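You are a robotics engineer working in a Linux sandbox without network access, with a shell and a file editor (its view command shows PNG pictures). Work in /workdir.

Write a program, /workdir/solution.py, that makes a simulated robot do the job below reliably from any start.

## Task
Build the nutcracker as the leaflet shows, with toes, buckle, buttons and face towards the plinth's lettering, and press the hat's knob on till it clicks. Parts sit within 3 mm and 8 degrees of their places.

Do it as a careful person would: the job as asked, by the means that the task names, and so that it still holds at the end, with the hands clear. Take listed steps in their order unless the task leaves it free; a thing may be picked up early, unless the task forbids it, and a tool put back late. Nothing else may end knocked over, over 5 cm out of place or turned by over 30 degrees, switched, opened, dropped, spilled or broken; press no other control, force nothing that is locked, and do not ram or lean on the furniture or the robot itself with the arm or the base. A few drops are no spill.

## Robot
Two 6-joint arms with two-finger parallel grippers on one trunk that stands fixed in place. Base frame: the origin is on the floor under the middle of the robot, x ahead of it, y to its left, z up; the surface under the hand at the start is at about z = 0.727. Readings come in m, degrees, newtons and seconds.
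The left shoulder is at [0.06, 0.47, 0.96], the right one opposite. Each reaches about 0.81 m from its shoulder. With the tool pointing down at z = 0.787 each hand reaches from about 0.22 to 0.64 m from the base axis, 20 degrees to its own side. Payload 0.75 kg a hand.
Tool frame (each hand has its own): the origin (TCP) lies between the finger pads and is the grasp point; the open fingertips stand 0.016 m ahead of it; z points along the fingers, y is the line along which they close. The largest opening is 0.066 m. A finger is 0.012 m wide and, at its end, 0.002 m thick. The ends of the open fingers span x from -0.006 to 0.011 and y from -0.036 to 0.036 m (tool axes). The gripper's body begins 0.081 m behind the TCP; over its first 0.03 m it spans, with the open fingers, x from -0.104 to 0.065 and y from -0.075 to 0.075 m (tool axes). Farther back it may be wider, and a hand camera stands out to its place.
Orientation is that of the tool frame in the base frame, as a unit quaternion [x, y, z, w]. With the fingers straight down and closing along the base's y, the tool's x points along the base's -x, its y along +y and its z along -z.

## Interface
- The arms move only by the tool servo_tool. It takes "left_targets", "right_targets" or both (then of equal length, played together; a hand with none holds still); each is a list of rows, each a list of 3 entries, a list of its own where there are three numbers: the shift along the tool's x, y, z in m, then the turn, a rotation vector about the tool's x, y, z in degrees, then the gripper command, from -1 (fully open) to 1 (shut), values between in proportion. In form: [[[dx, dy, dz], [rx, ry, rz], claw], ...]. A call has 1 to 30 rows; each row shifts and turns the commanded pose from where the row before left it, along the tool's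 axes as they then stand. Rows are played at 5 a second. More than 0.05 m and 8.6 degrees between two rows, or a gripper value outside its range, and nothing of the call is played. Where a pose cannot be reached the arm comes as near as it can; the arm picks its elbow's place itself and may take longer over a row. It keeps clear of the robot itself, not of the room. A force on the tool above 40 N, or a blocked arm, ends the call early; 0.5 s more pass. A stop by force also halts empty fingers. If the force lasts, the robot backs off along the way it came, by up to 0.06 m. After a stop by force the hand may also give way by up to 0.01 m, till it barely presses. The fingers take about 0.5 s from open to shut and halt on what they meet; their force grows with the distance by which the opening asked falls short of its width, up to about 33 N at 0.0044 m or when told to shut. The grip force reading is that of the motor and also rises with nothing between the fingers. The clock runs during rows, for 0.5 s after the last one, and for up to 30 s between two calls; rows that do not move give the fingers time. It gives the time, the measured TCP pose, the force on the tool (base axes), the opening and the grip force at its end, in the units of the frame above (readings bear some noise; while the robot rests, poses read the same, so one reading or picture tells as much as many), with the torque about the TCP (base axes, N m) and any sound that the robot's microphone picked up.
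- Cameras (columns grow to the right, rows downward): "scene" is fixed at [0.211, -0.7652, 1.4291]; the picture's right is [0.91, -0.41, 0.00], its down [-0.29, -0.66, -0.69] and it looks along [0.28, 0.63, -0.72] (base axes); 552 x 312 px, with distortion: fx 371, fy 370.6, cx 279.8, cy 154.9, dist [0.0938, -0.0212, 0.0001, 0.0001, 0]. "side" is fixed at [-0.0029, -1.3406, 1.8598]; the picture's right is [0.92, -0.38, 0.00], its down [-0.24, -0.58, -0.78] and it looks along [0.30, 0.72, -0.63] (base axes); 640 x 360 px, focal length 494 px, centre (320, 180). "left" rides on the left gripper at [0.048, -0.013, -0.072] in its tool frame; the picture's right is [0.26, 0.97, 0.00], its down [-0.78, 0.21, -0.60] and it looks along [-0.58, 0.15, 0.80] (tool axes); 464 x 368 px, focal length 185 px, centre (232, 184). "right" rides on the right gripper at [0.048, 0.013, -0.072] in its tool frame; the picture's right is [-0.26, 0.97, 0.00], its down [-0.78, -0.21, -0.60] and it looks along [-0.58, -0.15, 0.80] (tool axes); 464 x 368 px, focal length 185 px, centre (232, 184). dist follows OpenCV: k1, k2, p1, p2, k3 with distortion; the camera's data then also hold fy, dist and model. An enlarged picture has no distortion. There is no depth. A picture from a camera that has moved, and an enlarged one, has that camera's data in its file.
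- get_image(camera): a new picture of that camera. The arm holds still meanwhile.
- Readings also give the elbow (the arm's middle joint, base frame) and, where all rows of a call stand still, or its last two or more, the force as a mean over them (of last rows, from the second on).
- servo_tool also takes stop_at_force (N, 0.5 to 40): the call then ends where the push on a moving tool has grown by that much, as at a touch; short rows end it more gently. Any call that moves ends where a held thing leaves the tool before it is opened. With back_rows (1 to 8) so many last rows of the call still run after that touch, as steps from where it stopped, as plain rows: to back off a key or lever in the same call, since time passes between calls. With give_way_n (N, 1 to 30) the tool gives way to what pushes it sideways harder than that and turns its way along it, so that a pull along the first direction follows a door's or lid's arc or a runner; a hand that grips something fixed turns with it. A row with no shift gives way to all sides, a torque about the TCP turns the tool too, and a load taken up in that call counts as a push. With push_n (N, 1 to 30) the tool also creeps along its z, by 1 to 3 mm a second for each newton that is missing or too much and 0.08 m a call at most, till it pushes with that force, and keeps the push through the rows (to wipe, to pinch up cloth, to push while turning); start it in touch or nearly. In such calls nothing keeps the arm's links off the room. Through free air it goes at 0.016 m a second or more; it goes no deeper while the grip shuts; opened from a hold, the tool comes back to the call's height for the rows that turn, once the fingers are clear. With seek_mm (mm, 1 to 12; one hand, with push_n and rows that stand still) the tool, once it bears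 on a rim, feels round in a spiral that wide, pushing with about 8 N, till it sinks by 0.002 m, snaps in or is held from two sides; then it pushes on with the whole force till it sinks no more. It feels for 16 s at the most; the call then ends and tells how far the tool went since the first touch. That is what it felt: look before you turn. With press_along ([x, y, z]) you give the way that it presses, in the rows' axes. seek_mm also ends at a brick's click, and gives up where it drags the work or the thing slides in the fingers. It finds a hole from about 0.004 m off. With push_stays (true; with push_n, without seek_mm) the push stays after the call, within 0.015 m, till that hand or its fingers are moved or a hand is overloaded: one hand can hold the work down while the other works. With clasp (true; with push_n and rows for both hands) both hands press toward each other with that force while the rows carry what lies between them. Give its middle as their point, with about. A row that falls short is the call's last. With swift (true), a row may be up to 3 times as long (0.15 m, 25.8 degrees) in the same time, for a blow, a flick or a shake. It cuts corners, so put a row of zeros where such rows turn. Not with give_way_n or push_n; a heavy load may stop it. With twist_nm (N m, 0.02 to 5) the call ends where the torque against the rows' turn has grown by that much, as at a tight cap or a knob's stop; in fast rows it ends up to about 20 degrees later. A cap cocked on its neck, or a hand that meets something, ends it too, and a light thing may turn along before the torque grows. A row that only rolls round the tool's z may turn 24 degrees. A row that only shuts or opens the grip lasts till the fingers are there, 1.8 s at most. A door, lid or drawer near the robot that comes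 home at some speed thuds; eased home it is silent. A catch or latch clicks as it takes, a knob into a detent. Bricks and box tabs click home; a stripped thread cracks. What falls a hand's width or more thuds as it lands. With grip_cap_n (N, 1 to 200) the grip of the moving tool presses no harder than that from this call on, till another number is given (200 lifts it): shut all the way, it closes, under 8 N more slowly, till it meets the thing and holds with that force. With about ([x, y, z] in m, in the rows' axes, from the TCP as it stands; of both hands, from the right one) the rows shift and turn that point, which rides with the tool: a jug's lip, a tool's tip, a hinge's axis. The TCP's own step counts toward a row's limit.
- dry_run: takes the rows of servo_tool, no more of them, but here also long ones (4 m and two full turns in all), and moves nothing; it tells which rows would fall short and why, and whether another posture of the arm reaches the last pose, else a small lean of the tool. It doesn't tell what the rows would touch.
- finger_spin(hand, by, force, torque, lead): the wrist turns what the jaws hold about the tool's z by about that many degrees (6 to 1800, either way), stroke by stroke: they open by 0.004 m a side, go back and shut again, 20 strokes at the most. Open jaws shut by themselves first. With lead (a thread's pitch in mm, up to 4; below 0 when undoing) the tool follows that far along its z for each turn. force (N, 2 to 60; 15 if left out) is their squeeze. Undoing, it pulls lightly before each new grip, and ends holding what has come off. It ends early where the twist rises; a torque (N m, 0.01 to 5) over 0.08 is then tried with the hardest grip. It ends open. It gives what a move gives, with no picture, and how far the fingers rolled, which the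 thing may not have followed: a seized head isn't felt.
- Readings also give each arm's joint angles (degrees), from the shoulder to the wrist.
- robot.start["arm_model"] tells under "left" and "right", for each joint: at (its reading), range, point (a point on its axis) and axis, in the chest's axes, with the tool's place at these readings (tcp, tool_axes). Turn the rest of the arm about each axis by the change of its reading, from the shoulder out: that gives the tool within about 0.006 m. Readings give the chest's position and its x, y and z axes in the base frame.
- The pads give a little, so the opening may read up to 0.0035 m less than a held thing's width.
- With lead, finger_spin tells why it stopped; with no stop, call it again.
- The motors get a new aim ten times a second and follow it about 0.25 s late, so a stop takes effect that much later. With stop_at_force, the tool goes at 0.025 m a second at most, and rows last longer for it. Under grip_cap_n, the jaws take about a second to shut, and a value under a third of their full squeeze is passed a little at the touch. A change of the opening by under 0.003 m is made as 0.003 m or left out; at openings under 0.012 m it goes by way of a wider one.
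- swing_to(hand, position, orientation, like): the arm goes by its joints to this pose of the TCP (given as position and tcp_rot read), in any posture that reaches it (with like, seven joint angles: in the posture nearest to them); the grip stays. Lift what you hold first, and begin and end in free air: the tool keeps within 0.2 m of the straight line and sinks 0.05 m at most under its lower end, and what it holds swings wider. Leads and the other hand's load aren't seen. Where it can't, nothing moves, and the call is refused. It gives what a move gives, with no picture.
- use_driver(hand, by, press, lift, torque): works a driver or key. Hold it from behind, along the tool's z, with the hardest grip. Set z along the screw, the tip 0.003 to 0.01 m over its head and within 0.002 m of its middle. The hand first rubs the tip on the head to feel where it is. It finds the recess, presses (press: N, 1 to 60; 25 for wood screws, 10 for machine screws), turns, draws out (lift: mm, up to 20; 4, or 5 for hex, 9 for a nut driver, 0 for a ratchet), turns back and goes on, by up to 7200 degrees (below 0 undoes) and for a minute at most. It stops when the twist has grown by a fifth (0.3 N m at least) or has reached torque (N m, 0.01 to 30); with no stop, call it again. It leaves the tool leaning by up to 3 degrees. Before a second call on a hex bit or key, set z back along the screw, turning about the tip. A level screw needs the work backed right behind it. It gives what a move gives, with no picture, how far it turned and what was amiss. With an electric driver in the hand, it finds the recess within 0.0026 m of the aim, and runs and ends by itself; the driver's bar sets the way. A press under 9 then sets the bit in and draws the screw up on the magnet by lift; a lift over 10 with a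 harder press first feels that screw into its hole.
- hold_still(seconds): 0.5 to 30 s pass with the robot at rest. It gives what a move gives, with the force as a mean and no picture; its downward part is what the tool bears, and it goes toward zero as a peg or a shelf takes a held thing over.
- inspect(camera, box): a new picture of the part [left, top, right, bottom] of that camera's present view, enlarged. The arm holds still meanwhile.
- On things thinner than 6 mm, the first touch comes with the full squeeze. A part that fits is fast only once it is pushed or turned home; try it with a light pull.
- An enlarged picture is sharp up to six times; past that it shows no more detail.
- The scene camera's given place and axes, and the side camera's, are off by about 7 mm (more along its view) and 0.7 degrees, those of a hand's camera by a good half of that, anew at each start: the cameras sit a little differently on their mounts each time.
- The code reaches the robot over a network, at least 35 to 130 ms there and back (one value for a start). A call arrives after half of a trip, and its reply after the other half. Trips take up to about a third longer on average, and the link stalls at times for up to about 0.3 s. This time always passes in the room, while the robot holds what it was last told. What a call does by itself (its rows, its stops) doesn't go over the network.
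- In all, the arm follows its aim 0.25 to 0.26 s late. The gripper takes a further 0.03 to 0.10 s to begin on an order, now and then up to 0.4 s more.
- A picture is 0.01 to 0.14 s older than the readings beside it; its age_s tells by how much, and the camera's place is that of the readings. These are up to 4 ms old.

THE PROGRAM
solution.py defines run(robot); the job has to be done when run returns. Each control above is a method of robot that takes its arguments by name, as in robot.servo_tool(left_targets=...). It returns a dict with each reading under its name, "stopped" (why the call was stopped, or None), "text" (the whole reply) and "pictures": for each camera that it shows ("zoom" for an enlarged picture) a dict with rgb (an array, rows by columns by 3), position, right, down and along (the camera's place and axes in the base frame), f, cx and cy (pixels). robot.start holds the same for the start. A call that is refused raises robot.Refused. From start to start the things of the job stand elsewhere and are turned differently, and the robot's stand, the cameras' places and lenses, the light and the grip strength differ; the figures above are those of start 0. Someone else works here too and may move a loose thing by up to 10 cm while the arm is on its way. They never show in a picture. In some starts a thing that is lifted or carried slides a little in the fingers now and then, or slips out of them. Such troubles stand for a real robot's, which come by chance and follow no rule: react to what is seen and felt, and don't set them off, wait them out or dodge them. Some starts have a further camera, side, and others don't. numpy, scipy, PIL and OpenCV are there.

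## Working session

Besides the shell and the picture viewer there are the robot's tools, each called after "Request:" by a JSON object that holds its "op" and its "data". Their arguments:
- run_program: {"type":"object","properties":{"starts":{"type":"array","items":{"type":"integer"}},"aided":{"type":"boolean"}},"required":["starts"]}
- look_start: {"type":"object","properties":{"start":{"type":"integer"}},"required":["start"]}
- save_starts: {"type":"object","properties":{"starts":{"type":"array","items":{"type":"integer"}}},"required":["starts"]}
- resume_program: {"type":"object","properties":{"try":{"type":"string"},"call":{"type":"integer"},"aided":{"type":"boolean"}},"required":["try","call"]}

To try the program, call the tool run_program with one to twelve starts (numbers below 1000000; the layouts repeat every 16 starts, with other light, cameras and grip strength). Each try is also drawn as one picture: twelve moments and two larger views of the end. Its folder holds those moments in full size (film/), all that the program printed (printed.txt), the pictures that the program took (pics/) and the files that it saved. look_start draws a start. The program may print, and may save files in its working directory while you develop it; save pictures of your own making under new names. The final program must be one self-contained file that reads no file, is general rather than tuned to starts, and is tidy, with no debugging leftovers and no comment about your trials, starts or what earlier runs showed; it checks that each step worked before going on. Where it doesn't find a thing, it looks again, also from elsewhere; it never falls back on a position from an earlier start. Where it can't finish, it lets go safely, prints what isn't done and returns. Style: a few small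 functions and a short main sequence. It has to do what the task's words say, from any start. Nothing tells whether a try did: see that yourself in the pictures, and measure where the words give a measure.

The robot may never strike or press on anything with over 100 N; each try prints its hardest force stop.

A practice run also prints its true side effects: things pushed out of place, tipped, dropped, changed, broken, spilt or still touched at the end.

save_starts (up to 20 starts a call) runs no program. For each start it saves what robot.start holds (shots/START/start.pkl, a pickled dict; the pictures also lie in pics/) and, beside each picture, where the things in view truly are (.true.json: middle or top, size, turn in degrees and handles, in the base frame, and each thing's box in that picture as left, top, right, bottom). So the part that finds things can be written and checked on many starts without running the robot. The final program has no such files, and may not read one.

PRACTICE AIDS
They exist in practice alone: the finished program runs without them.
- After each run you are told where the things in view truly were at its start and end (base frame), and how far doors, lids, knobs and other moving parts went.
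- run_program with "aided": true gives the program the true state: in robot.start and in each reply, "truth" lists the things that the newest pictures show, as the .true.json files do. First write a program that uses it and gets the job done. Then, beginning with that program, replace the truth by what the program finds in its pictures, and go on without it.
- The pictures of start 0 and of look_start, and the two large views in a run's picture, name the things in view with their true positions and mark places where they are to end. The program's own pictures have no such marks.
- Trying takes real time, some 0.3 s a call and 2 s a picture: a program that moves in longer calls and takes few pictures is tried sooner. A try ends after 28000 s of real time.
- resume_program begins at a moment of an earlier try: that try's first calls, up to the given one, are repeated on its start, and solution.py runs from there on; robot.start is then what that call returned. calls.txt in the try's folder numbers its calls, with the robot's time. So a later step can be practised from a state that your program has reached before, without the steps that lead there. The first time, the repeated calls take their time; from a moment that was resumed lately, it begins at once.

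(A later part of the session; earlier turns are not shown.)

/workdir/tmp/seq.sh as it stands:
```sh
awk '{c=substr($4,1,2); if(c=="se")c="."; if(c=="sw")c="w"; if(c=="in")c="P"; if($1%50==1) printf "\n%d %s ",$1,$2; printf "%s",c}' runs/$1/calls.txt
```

Request:
{"op": "run_program", "data": {"starts": [70001,70002,70005,70006,70008,70013,70014,70015], "aided": false}}

```text
start 70001: the program ran to its end; ended at 2156 s after 1165 calls; force stops 0; side effects: none; picture: runs/060_start70001/film.png
truly, at the start (base frame, m): green plinth middle [0.377, 0.173, 0.802], turned -173.0 degrees; black boot middle [0.285, 0.336, 0.761], turned -72.0 degrees; white leg middle [0.404, 0.291, 0.76], turned -84.0 degrees; black boot middle [0.556, 0.219, 0.761], turned -38.0 degrees; white leg middle [0.261, 0.254, 0.76], turned -129.0 degrees; belted coat skirt middle [0.516, 0.292, 0.757], turned -60.0 degrees; red chest middle [0.562, -0.027, 0.773], turned 83.0 degrees; red arm middle [0.502, -0.191, 0.767], turned -121.0 degrees; red arm middle [0.427, -0.246, 0.767], turned -158.0 degrees; painted head middle [0.419, -0.066, 0.766], turned 93.0 degrees; tall black hat middle [0.312, 0.028, 0.764], turned -48.0 degrees; blue drum middle [0.442, 0.501, 0.746], turned 103.0 degrees; gold hat knob middle [0.542, 0.118, 0.748], turned 167.0 degrees; grey project board middle [0.418, 0.142, 0.734], turned -84.0 degrees; nutcracker leaflet middle [0.74, -0.046, 0.86], turned -88.0 degrees
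truly, at the end (base frame, m): green plinth middle [0.377, 0.172, 0.802], turned -173.0 degrees; black boot middle [0.363, 0.168, 0.79], turned -171.0 degrees; white leg middle [0.393, 0.164, 0.831], turned -149.0 degrees; black boot middle [0.392, 0.171, 0.79], turned -172.0 degrees; white leg middle [0.365, 0.161, 0.831], turned 99.0 degrees; belted coat skirt middle [0.379, 0.162, 0.869], turned -172.0 degrees; red chest middle [0.379, 0.162, 0.909], turned -173.0 degrees; red arm middle [0.417, 0.167, 0.907], turned -14.0 degrees; red arm middle [0.34, 0.157, 0.907], turned -160.0 degrees; painted head middle [0.378, 0.165, 0.956], turned -174.0 degrees; tall black hat middle [0.379, 0.161, 0.997], turned -42.0 degrees; blue drum middle [0.32, 0.19, 0.78], turned -91.0 degrees; gold hat knob middle [0.379, 0.161, 1.025], turned -172.0 degrees
The nutcracker is built and its knob has clicked.

start 70002: the program ran to its end; ended at 2148 s after 1219 calls; force stops 0; side effects: none; picture: runs/060_start70002/film.png
truly, at the start (base frame, m): green plinth middle [0.492, 0.085, 0.807], turned -1.0 degrees; black boot middle [0.425, 0.37, 0.765], turned -121.0 degrees; white leg middle [0.485, 0.276, 0.764], turned -97.0 degrees; black boot middle [0.284, 0.11, 0.743], turned -100.0 degrees; white leg middle [0.358, 0.208, 0.764], turned -107.0 degrees; belted coat skirt middle [0.634, 0.454, 0.757], turned 21.0 degrees; red chest middle [0.572, -0.097, 0.778], turned 108.0 degrees; red arm middle [0.29, -0.224, 0.771], turned 25.0 degrees; red arm middle [0.522, -0.254, 0.771], turned 115.0 degrees; painted head middle [0.471, -0.084, 0.77], turned 15.0 degrees; tall black hat middle [0.302, -0.017, 0.769], turned 160.0 degrees; blue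 drum middle [0.563, 0.47, 0.75], turned 161.0 degrees; gold hat knob middle [0.359, -0.068, 0.752], turned 174.0 degrees; grey project board middle [0.467, 0.127, 0.738], turned -97.0 degrees
truly, at the end (base frame, m): green plinth middle [0.495, 0.084, 0.807], turned -1.0 degrees; black boot middle [0.509, 0.086, 0.795], turned -1.0 degrees; white leg middle [0.51, 0.094, 0.836], turned -18.0 degrees; black boot middle [0.481, 0.087, 0.795], turned -3.0 degrees; white leg middle [0.481, 0.094, 0.836], turned -19.0 degrees; belted coat skirt middle [0.495, 0.094, 0.873], turned 0.0 degrees; red chest middle [0.495, 0.094, 0.913], turned 1.0 degrees; red arm middle [0.534, 0.095, 0.912], turned -56.0 degrees; red arm middle [0.456, 0.094, 0.912], turned 84.0 degrees; painted head middle [0.495, 0.091, 0.961], turned 1.0 degrees; tall black hat middle [0.495, 0.094, 1.001], turned -130.0 degrees; blue drum middle [0.55, 0.058, 0.784], turned 19.0 degrees; gold hat knob middle [0.495, 0.094, 1.03], turned -112.0 degrees
The nutcracker is built and its knob has clicked.

start 70005: the program ran to its end; ended at 2486 s after 1388 calls; force stops 0; side effects: none; picture: runs/060_start70005/film.png
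truly, at the start (base frame, m): green plinth middle [0.471, -0.029, 0.798], turned -122.0 degrees; black boot middle [0.589, 0.09, 0.756], turned -115.0 degrees; white leg middle [0.513, 0.115, 0.756], turned -36.0 degrees; black boot middle [0.408, 0.124, 0.756], turned -178.0 degrees; white leg middle [0.481, 0.321, 0.734], turned -126.0 degrees; belted coat skirt middle [0.692, 0.092, 0.753], turned 11.0 degrees; red chest middle [0.437, -0.191, 0.769], turned -122.0 degrees; red arm middle [0.26, -0.345, 0.762], turned -152.0 degrees; red arm middle [0.391, -0.39, 0.762], turned 71.0 degrees; painted head middle [0.573, -0.252, 0.742], turned 62.0 degrees; tall black hat middle [0.284, -0.103, 0.76], turned -167.0 degrees; blue drum middle [0.662, 0.28, 0.74], turned -36.0 degrees; gold hat knob middle [0.361, -0.025, 0.743], turned 43.0 degrees; grey project board middle [0.471, -0.029, 0.729], turned -122.0 degrees; nutcracker leaflet middle [0.733, -0.276, 0.856], turned -109.0 degrees
truly, at the end (base frame, m): green plinth middle [0.474, -0.028, 0.798], turned -122.0 degrees; black boot middle [0.483, -0.018, 0.786], turned -120.0 degrees; white leg middle [0.49, -0.021, 0.827], turned -44.0 degrees; black boot middle [0.469, -0.041, 0.786], turned -124.0 degrees; white leg middle [0.475, -0.045, 0.827], turned 21.0 degrees; belted coat skirt middle [0.482, -0.033, 0.865], turned -123.0 degrees; red chest middle [0.483, -0.033, 0.905], turned -123.0 degrees; red arm middle [0.461, -0.065, 0.903], turned 85.0 degrees; red arm middle [0.504, -0.001, 0.903], turned -153.0 degrees; painted head middle [0.48, -0.032, 0.952], turned -123.0 degrees; tall black hat middle [0.483, -0.033, 0.993], turned 110.0 degrees; blue drum middle [0.423, -0.061, 0.775],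 turned -27.0 degrees; gold hat knob middle [0.483, -0.033, 1.021], turned 35.0 degrees
Trouble: the head is not in the fingers.
Trouble: the knob is not where it was seen.
The nutcracker is built and its knob has clicked.

start 70006: the program ran to its end; ended at 2292 s after 1260 calls; force stops 0; side effects: none; picture: runs/060_start70006/film.png
truly, at the start (base frame, m): green plinth middle [0.433, -0.02, 0.801], turned -93.0 degrees; black boot middle [0.345, -0.158, 0.759], turned 76.0 degrees; white leg middle [0.441, 0.129, 0.758], turned -93.0 degrees; black boot middle [0.626, 0.167, 0.737], turned 80.0 degrees; white leg middle [0.332, 0.213, 0.758], turned -145.0 degrees; belted coat skirt middle [0.526, 0.161, 0.756], turned -103.0 degrees; red chest middle [0.533, -0.195, 0.772], turned -102.0 degrees; red arm middle [0.299, -0.353, 0.765], turned 119.0 degrees; red arm middle [0.344, -0.402, 0.765], turned 24.0 degrees; painted head middle [0.291, 0.021, 0.764], turned -18.0 degrees; tall black hat middle [0.309, -0.089, 0.763], turned 121.0 degrees; blue drum middle [0.566, 0.293, 0.756], turned 98.0 degrees; gold hat knob middle [0.48, -0.198, 0.746], turned -51.0 degrees; grey project board middle [0.433, -0.02, 0.732], turned -93.0 degrees
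truly, at the end (base frame, m): green plinth middle [0.515, -0.018, 0.801], turned -92.0 degrees; black boot middle [0.517, -0.032, 0.789], turned -91.0 degrees; white leg middle [0.525, -0.004, 0.83], turned -54.0 degrees; black boot middle [0.517, -0.003, 0.789], turned -92.0 degrees; white leg middle [0.524, -0.032, 0.83], turned -138.0 degrees; belted coat skirt middle [0.525, -0.018, 0.868], turned -91.0 degrees; red chest middle [0.525, -0.017, 0.908], turned -91.0 degrees; red arm middle [0.526, 0.021, 0.906], turned -143.0 degrees; red arm middle [0.524, -0.057, 0.906], turned 142.0 degrees; painted head middle [0.521, -0.017, 0.955], turned -91.0 degrees; tall black hat middle [0.525, -0.017, 0.996], turned 54.0 degrees; blue drum middle [0.488, -0.072, 0.778], turned 125.0 degrees; gold hat knob middle [0.525, -0.017, 1.024], turned -159.0 degrees
The nutcracker is built and its knob has clicked.

start 70008: the program ran to its end; ended at 2212 s after 1228 calls; force stops 0; side effects: none; picture: runs/060_start70008/film.png
truly, at the start (base frame, m): green plinth middle [0.335, 0.188, 0.811], turned 27.0 degrees; black boot middle [0.289, 0.383, 0.77], turned -115.0 degrees; white leg middle [0.319, 0.299, 0.769], turned -31.0 degrees; black boot middle [0.431, 0.356, 0.77], turned -142.0 degrees; white leg middle [0.224, 0.406, 0.76], turned 90.0 degrees; belted coat skirt middle [0.393, 0.419, 0.766], turned 21.0 degrees; red chest middle [0.532, 0.025, 0.782], turned 29.0 degrees; red arm middle [0.604, -0.128, 0.776], turned -21.0 degrees; red arm middle [0.524, -0.138, 0.776], turned -33.0 degrees; painted head middle [0.323, -0.036, 0.775], turned 139.0 degrees; tall black hat middle [0.517, 0.26, 0.774], turned -93.0 degrees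; blue drum middle [0.324, 0.476, 0.767], turned 36.0 degrees; gold hat knob middle [0.552, 0.108, 0.757], turned 174.0 degrees; grey project board middle [0.379, 0.202, 0.743], turned -77.0 degrees; nutcracker leaflet middle [0.713, 0.131, 0.87], turned -76.0 degrees
truly, at the end (base frame, m): green plinth middle [0.336, 0.188, 0.811], turned 27.0 degrees; black boot middle [0.322, 0.184, 0.8], turned 26.0 degrees; white leg middle [0.319, 0.191, 0.841], turned 32.0 degrees; black boot middle [0.348, 0.197, 0.8], turned 30.0 degrees; white leg middle [0.344, 0.204, 0.841], turned -121.0 degrees; belted coat skirt middle [0.332, 0.197, 0.878], turned 28.0 degrees; red chest middle [0.332, 0.197, 0.918], turned 27.0 degrees; red arm middle [0.366, 0.215, 0.917], turned 26.0 degrees; red arm middle [0.297, 0.18, 0.917], turned -34.0 degrees; painted head middle [0.333, 0.194, 0.966], turned 28.0 degrees; tall black hat middle [0.332, 0.197, 1.006], turned -95.0 degrees; blue drum middle [0.397, 0.191, 0.789], turned 34.0 degrees; gold hat knob middle [0.332, 0.197, 1.034], turned 178.0 degrees
The nutcracker is built and its knob has clicked.

start 70013: the program ran to its end; ended at 2315 s after 1325 calls; force stops 0; side effects: none; picture: runs/060_start70013/film.png
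truly, at the start (base frame, m): green plinth middle [0.446, 0.041, 0.804], turned -169.0 degrees; black boot middle [0.583, 0.083, 0.763], turned 136.0 degrees; white leg middle [0.483, 0.151, 0.762], turned -83.0 degrees; black boot middle [0.463, 0.232, 0.763], turned -63.0 degrees; white leg middle [0.299, 0.172, 0.741], turned -87.0 degrees; belted coat skirt middle [0.642, -0.005, 0.759], turned 5.0 degrees; red chest middle [0.625, -0.204, 0.775], turned -94.0 degrees; red arm middle [0.637, -0.371, 0.769], turned 139.0 degrees; red arm middle [0.485, -0.287, 0.773], turned -83.0 degrees; painted head middle [0.501, -0.095, 0.768], turned 92.0 degrees; tall black hat middle [0.414, -0.226, 0.766], turned -173.0 degrees; blue drum middle [0.569, 0.327, 0.76], turned -132.0 degrees; gold hat knob middle [0.547, -0.193, 0.75], turned -148.0 degrees; grey project board middle [0.502, 0.003, 0.736], turned -83.0 degrees
truly, at the end (base frame, m): green plinth middle [0.444, 0.039, 0.804], turned -171.0 degrees; black boot middle [0.458, 0.039, 0.793], turned -171.0 degrees; white leg middle [0.459, 0.031, 0.834], turned -4.0 degrees; black boot middle [0.43, 0.034, 0.793], turned -170.0 degrees; white leg middle [0.431, 0.027, 0.834], turned 138.0 degrees; belted coat skirt middle [0.445, 0.029, 0.871], turned -171.0 degrees; red chest middle [0.446, 0.029, 0.911], turned -171.0 degrees; red arm middle [0.408, 0.023, 0.91], turned -133.0 degrees; red arm middle [0.484, 0.035, 0.91], turned 14.0 degrees; painted head middle [0.445, 0.033, 0.959], turned -171.0 degrees; tall black hat middle [0.446, 0.03, 0.999], turned -94.0 degrees; blue drum middle [0.386, 0.055, 0.782], turned -174.0 degrees; gold hat knob middle [0.446, 0.03, 1.027], turned -84.0 degrees
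The nutcracker is built and its knob has clicked.

start 70014: the program ran to its end; ended at 2430 s after 1278 calls; force stops 0; side effects: none; picture: runs/060_start70014/film.png
truly, at the start (base frame, m): green plinth middle [0.444, 0.111, 0.801], turned 83.0 degrees; black boot middle [0.394, 0.321, 0.759], turned -150.0 degrees; white leg middle [0.391, 0.251, 0.758], turned 38.0 degrees; black boot middle [0.279, 0.094, 0.759], turned -60.0 degrees; white leg middle [0.21, 0.297, 0.737], turned -93.0 degrees; belted coat skirt middle [0.471, 0.314, 0.756], turned 17.0 degrees; red chest middle [0.491, -0.1, 0.772], turned -7.0 degrees; red arm middle [0.485, -0.279, 0.765], turned -35.0 degrees; red arm middle [0.584, -0.244, 0.765], turned -140.0 degrees; painted head middle [0.63, 0.069, 0.746], turned 104.0 degrees; tall black hat middle [0.329, -0.051, 0.763], turned 84.0 degrees; blue drum middle [0.364, 0.449, 0.742], turned 7.0 degrees; gold hat knob middle [0.38, -0.045, 0.746], turned -27.0 degrees; grey project board middle [0.413, 0.089, 0.732], turned -83.0 degrees
truly, at the end (base frame, m): green plinth middle [0.445, 0.11, 0.801], turned 82.0 degrees; black boot middle [0.445, 0.124, 0.789], turned 81.0 degrees; white leg middle [0.434, 0.097, 0.83], turned 95.0 degrees; black boot middle [0.441, 0.096, 0.789], turned 82.0 degrees; white leg middle [0.437, 0.125, 0.83], turned -1.0 degrees; belted coat skirt middle [0.436, 0.111, 0.867], turned 82.0 degrees; red chest middle [0.436, 0.112, 0.907], turned 82.0 degrees; red arm middle [0.441, 0.15, 0.906], turned -13.0 degrees; red arm middle [0.43, 0.073, 0.906], turned -68.0 degrees; painted head middle [0.439, 0.111, 0.955], turned 82.0 degrees; tall black hat middle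 [0.436, 0.112, 0.995], turned 96.0 degrees; blue drum middle [0.478, 0.161, 0.778], turned -138.0 degrees; gold hat knob middle [0.436, 0.112, 1.024], turned -111.0 degrees
Trouble: the drum is no longer in its place.
The nutcracker is built and its knob has clicked.

start 70015: the program ran to its end; ended at 2471 s after 1330 calls; force stops 0; side effects: none; picture: runs/060_start70015/film.png
truly, at the start (base frame, m): green plinth middle [0.448, 0.098, 0.795], turned 113.0 degrees; black boot middle [0.294, 0.168, 0.732], turned -74.0 degrees; white leg middle [0.464, 0.247, 0.753], turned -33.0 degrees; black boot middle [0.36, 0.268, 0.754], turned -16.0 degrees; white leg middle [0.295, 0.078, 0.732], turned 91.0 degrees; belted coat skirt middle [0.631, 0.07, 0.747], turned -95.0 degrees; red chest middle [0.547, -0.104, 0.766], turned -94.0 degrees; red arm middle [0.528, -0.294, 0.76], turned -152.0 degrees; red arm middle [0.401, -0.275, 0.76], turned 96.0 degrees; painted head middle [0.476, -0.117, 0.759], turned -148.0 degrees; tall black hat middle [0.338, -0.046, 0.757], turned -172.0 degrees; blue drum middle [0.592, 0.397, 0.751], turned 49.0 degrees; gold hat knob middle [0.494, -0.039, 0.741], turned -6.0 degrees; grey project board middle [0.472, 0.092, 0.727], turned -94.0 degrees
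truly, at the end (base frame, m): green plinth middle [0.448, 0.096, 0.795], turned 114.0 degrees; black boot middle [0.452, 0.082, 0.784], turned 113.0 degrees; white leg middle [0.433, 0.105, 0.825], turned -10.0 degrees; black boot middle [0.44, 0.108, 0.784], turned 114.0 degrees; white leg middle [0.445, 0.079, 0.825], turned -125.0 degrees; belted coat skirt middle [0.439, 0.092, 0.862], turned 113.0 degrees; red chest middle [0.439, 0.092, 0.902], turned 114.0 degrees; red arm middle [0.423, 0.128, 0.9], turned -177.0 degrees; red arm middle [0.456, 0.057, 0.9], turned -169.0 degrees; painted head middle [0.442, 0.094, 0.949], turned 114.0 degrees; tall black hat middle [0.439, 0.093, 0.99], turned -148.0 degrees; blue drum middle [0.449, 0.157, 0.773], turned 5.0 degrees; gold hat knob middle [0.439, 0.093, 1.018], turned -169.0 degrees
The nutcracker is built and its knob has clicked.
```

View /workdir/runs/060_start70006/film.png

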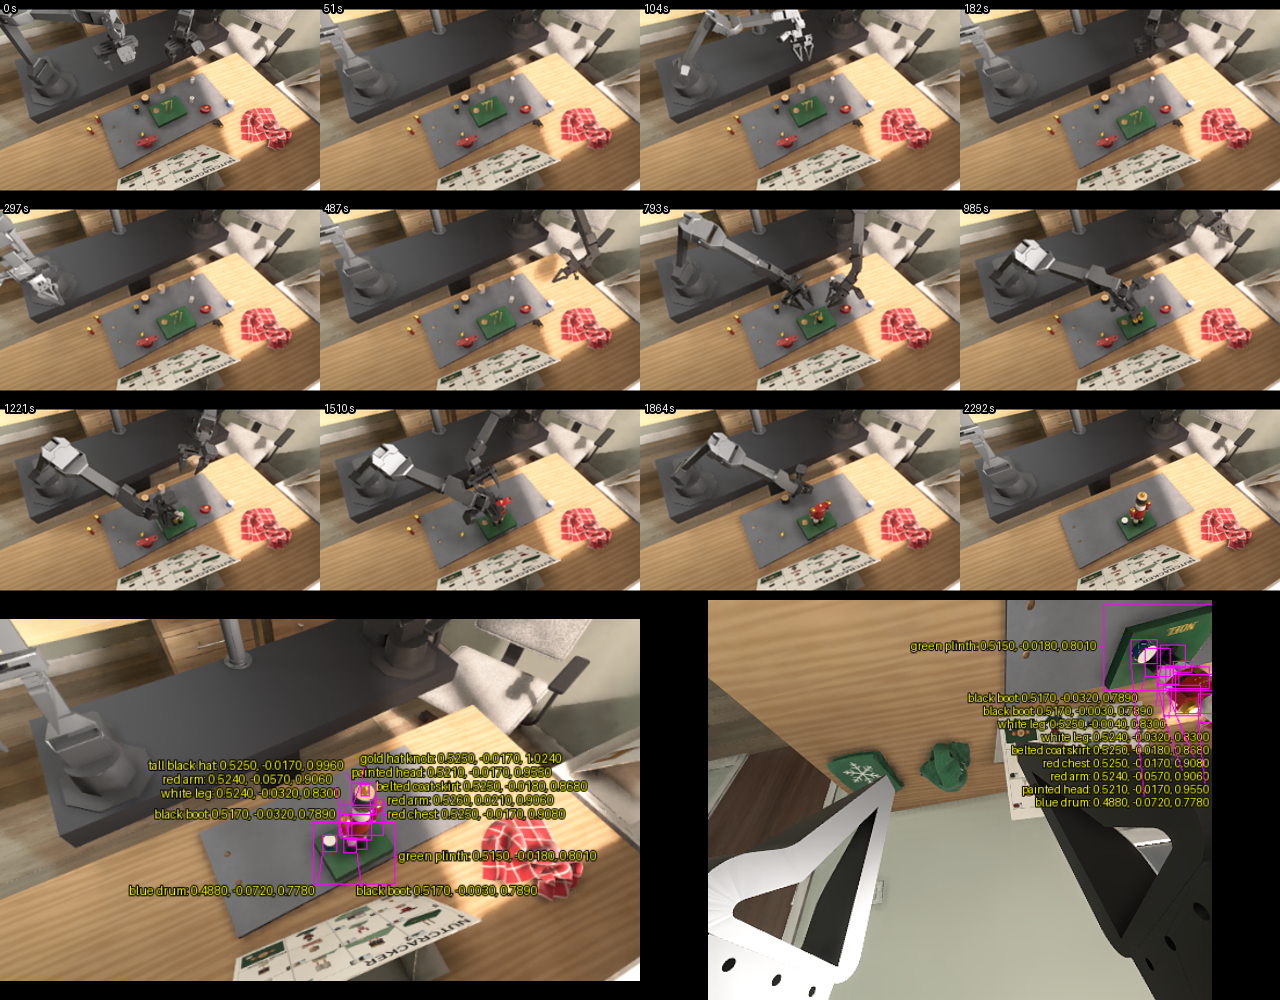

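```bash
cd /workdir && sh tmp/seq.sh 060_start70006 | head -7; cmp solution.py tmp/solution_v6.py && cmp solution.py runs/060_start70006/solution.py && echo same; grep -nE "trace\(|#DEV|[^e]open\(|pickle|truth|import sys" solution.py; grep -n "#" solution.py | grep -v -- "-----" | sed 's/.*# //'; grep -n "print(" solution.py
```

```text
1 3.8 .w..wPPPP..wPPPP.wPPPP.wPPPP.wPPPP..w..wPPPP..wPPP
51 69.6 P.wPPPP.wPPPP.wPPPP.w..wP.wP..wP.wP...wP....wP..w.
101 169.7 .wP.wP....wP.wP.wP..wP.....wP.w....wPPPP..wPPPP.wP
151 272.6 PPP.wPPPP.wPPPP..w..wPPPP..wPPPP.wPPPP.wPPPP.wPPPP
201 333.2 .w....wP..wP...wP...wP....wP..wP.w..wP.wP...wP.wP.
251 454.4 wP..wP....wP..wP..wP..wP..wP....wP.....P......P...
same
other poses that explained the last views nearly as well
Where each kind can be gripped, the best place first: the height on its axis, and its half widths there along x and y.
The leaflet's steps: the part, what it goes on, its seat there, and how far it slides down to that seat.
how well a calibrated arm tells where its camera is
glare bleaches some
the board around the body shows the tint of the light
N m / rad
how far friction keeps each joint behind its aim
what makes up for the arm's weight, to within a degree
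the robot keeps its hands so far from its own stand
how far the fingertips pass the axis, and its cost
the kinds and places of finds that a close look did not bear out
stand-ins where a part that was not found could be
the least ratings of a sure find, of any find, and of a thing where it was left
close neighbours share a peak
fitting one boot can turn the other
1689:            print(f'Trouble: {trouble}.')
1700:            print(f'Stopped: {trouble}.')
1702:    print(f'Not fitted: {", ".join(left)}.' if left else 'The nutcracker is built and its knob has clicked.')
```

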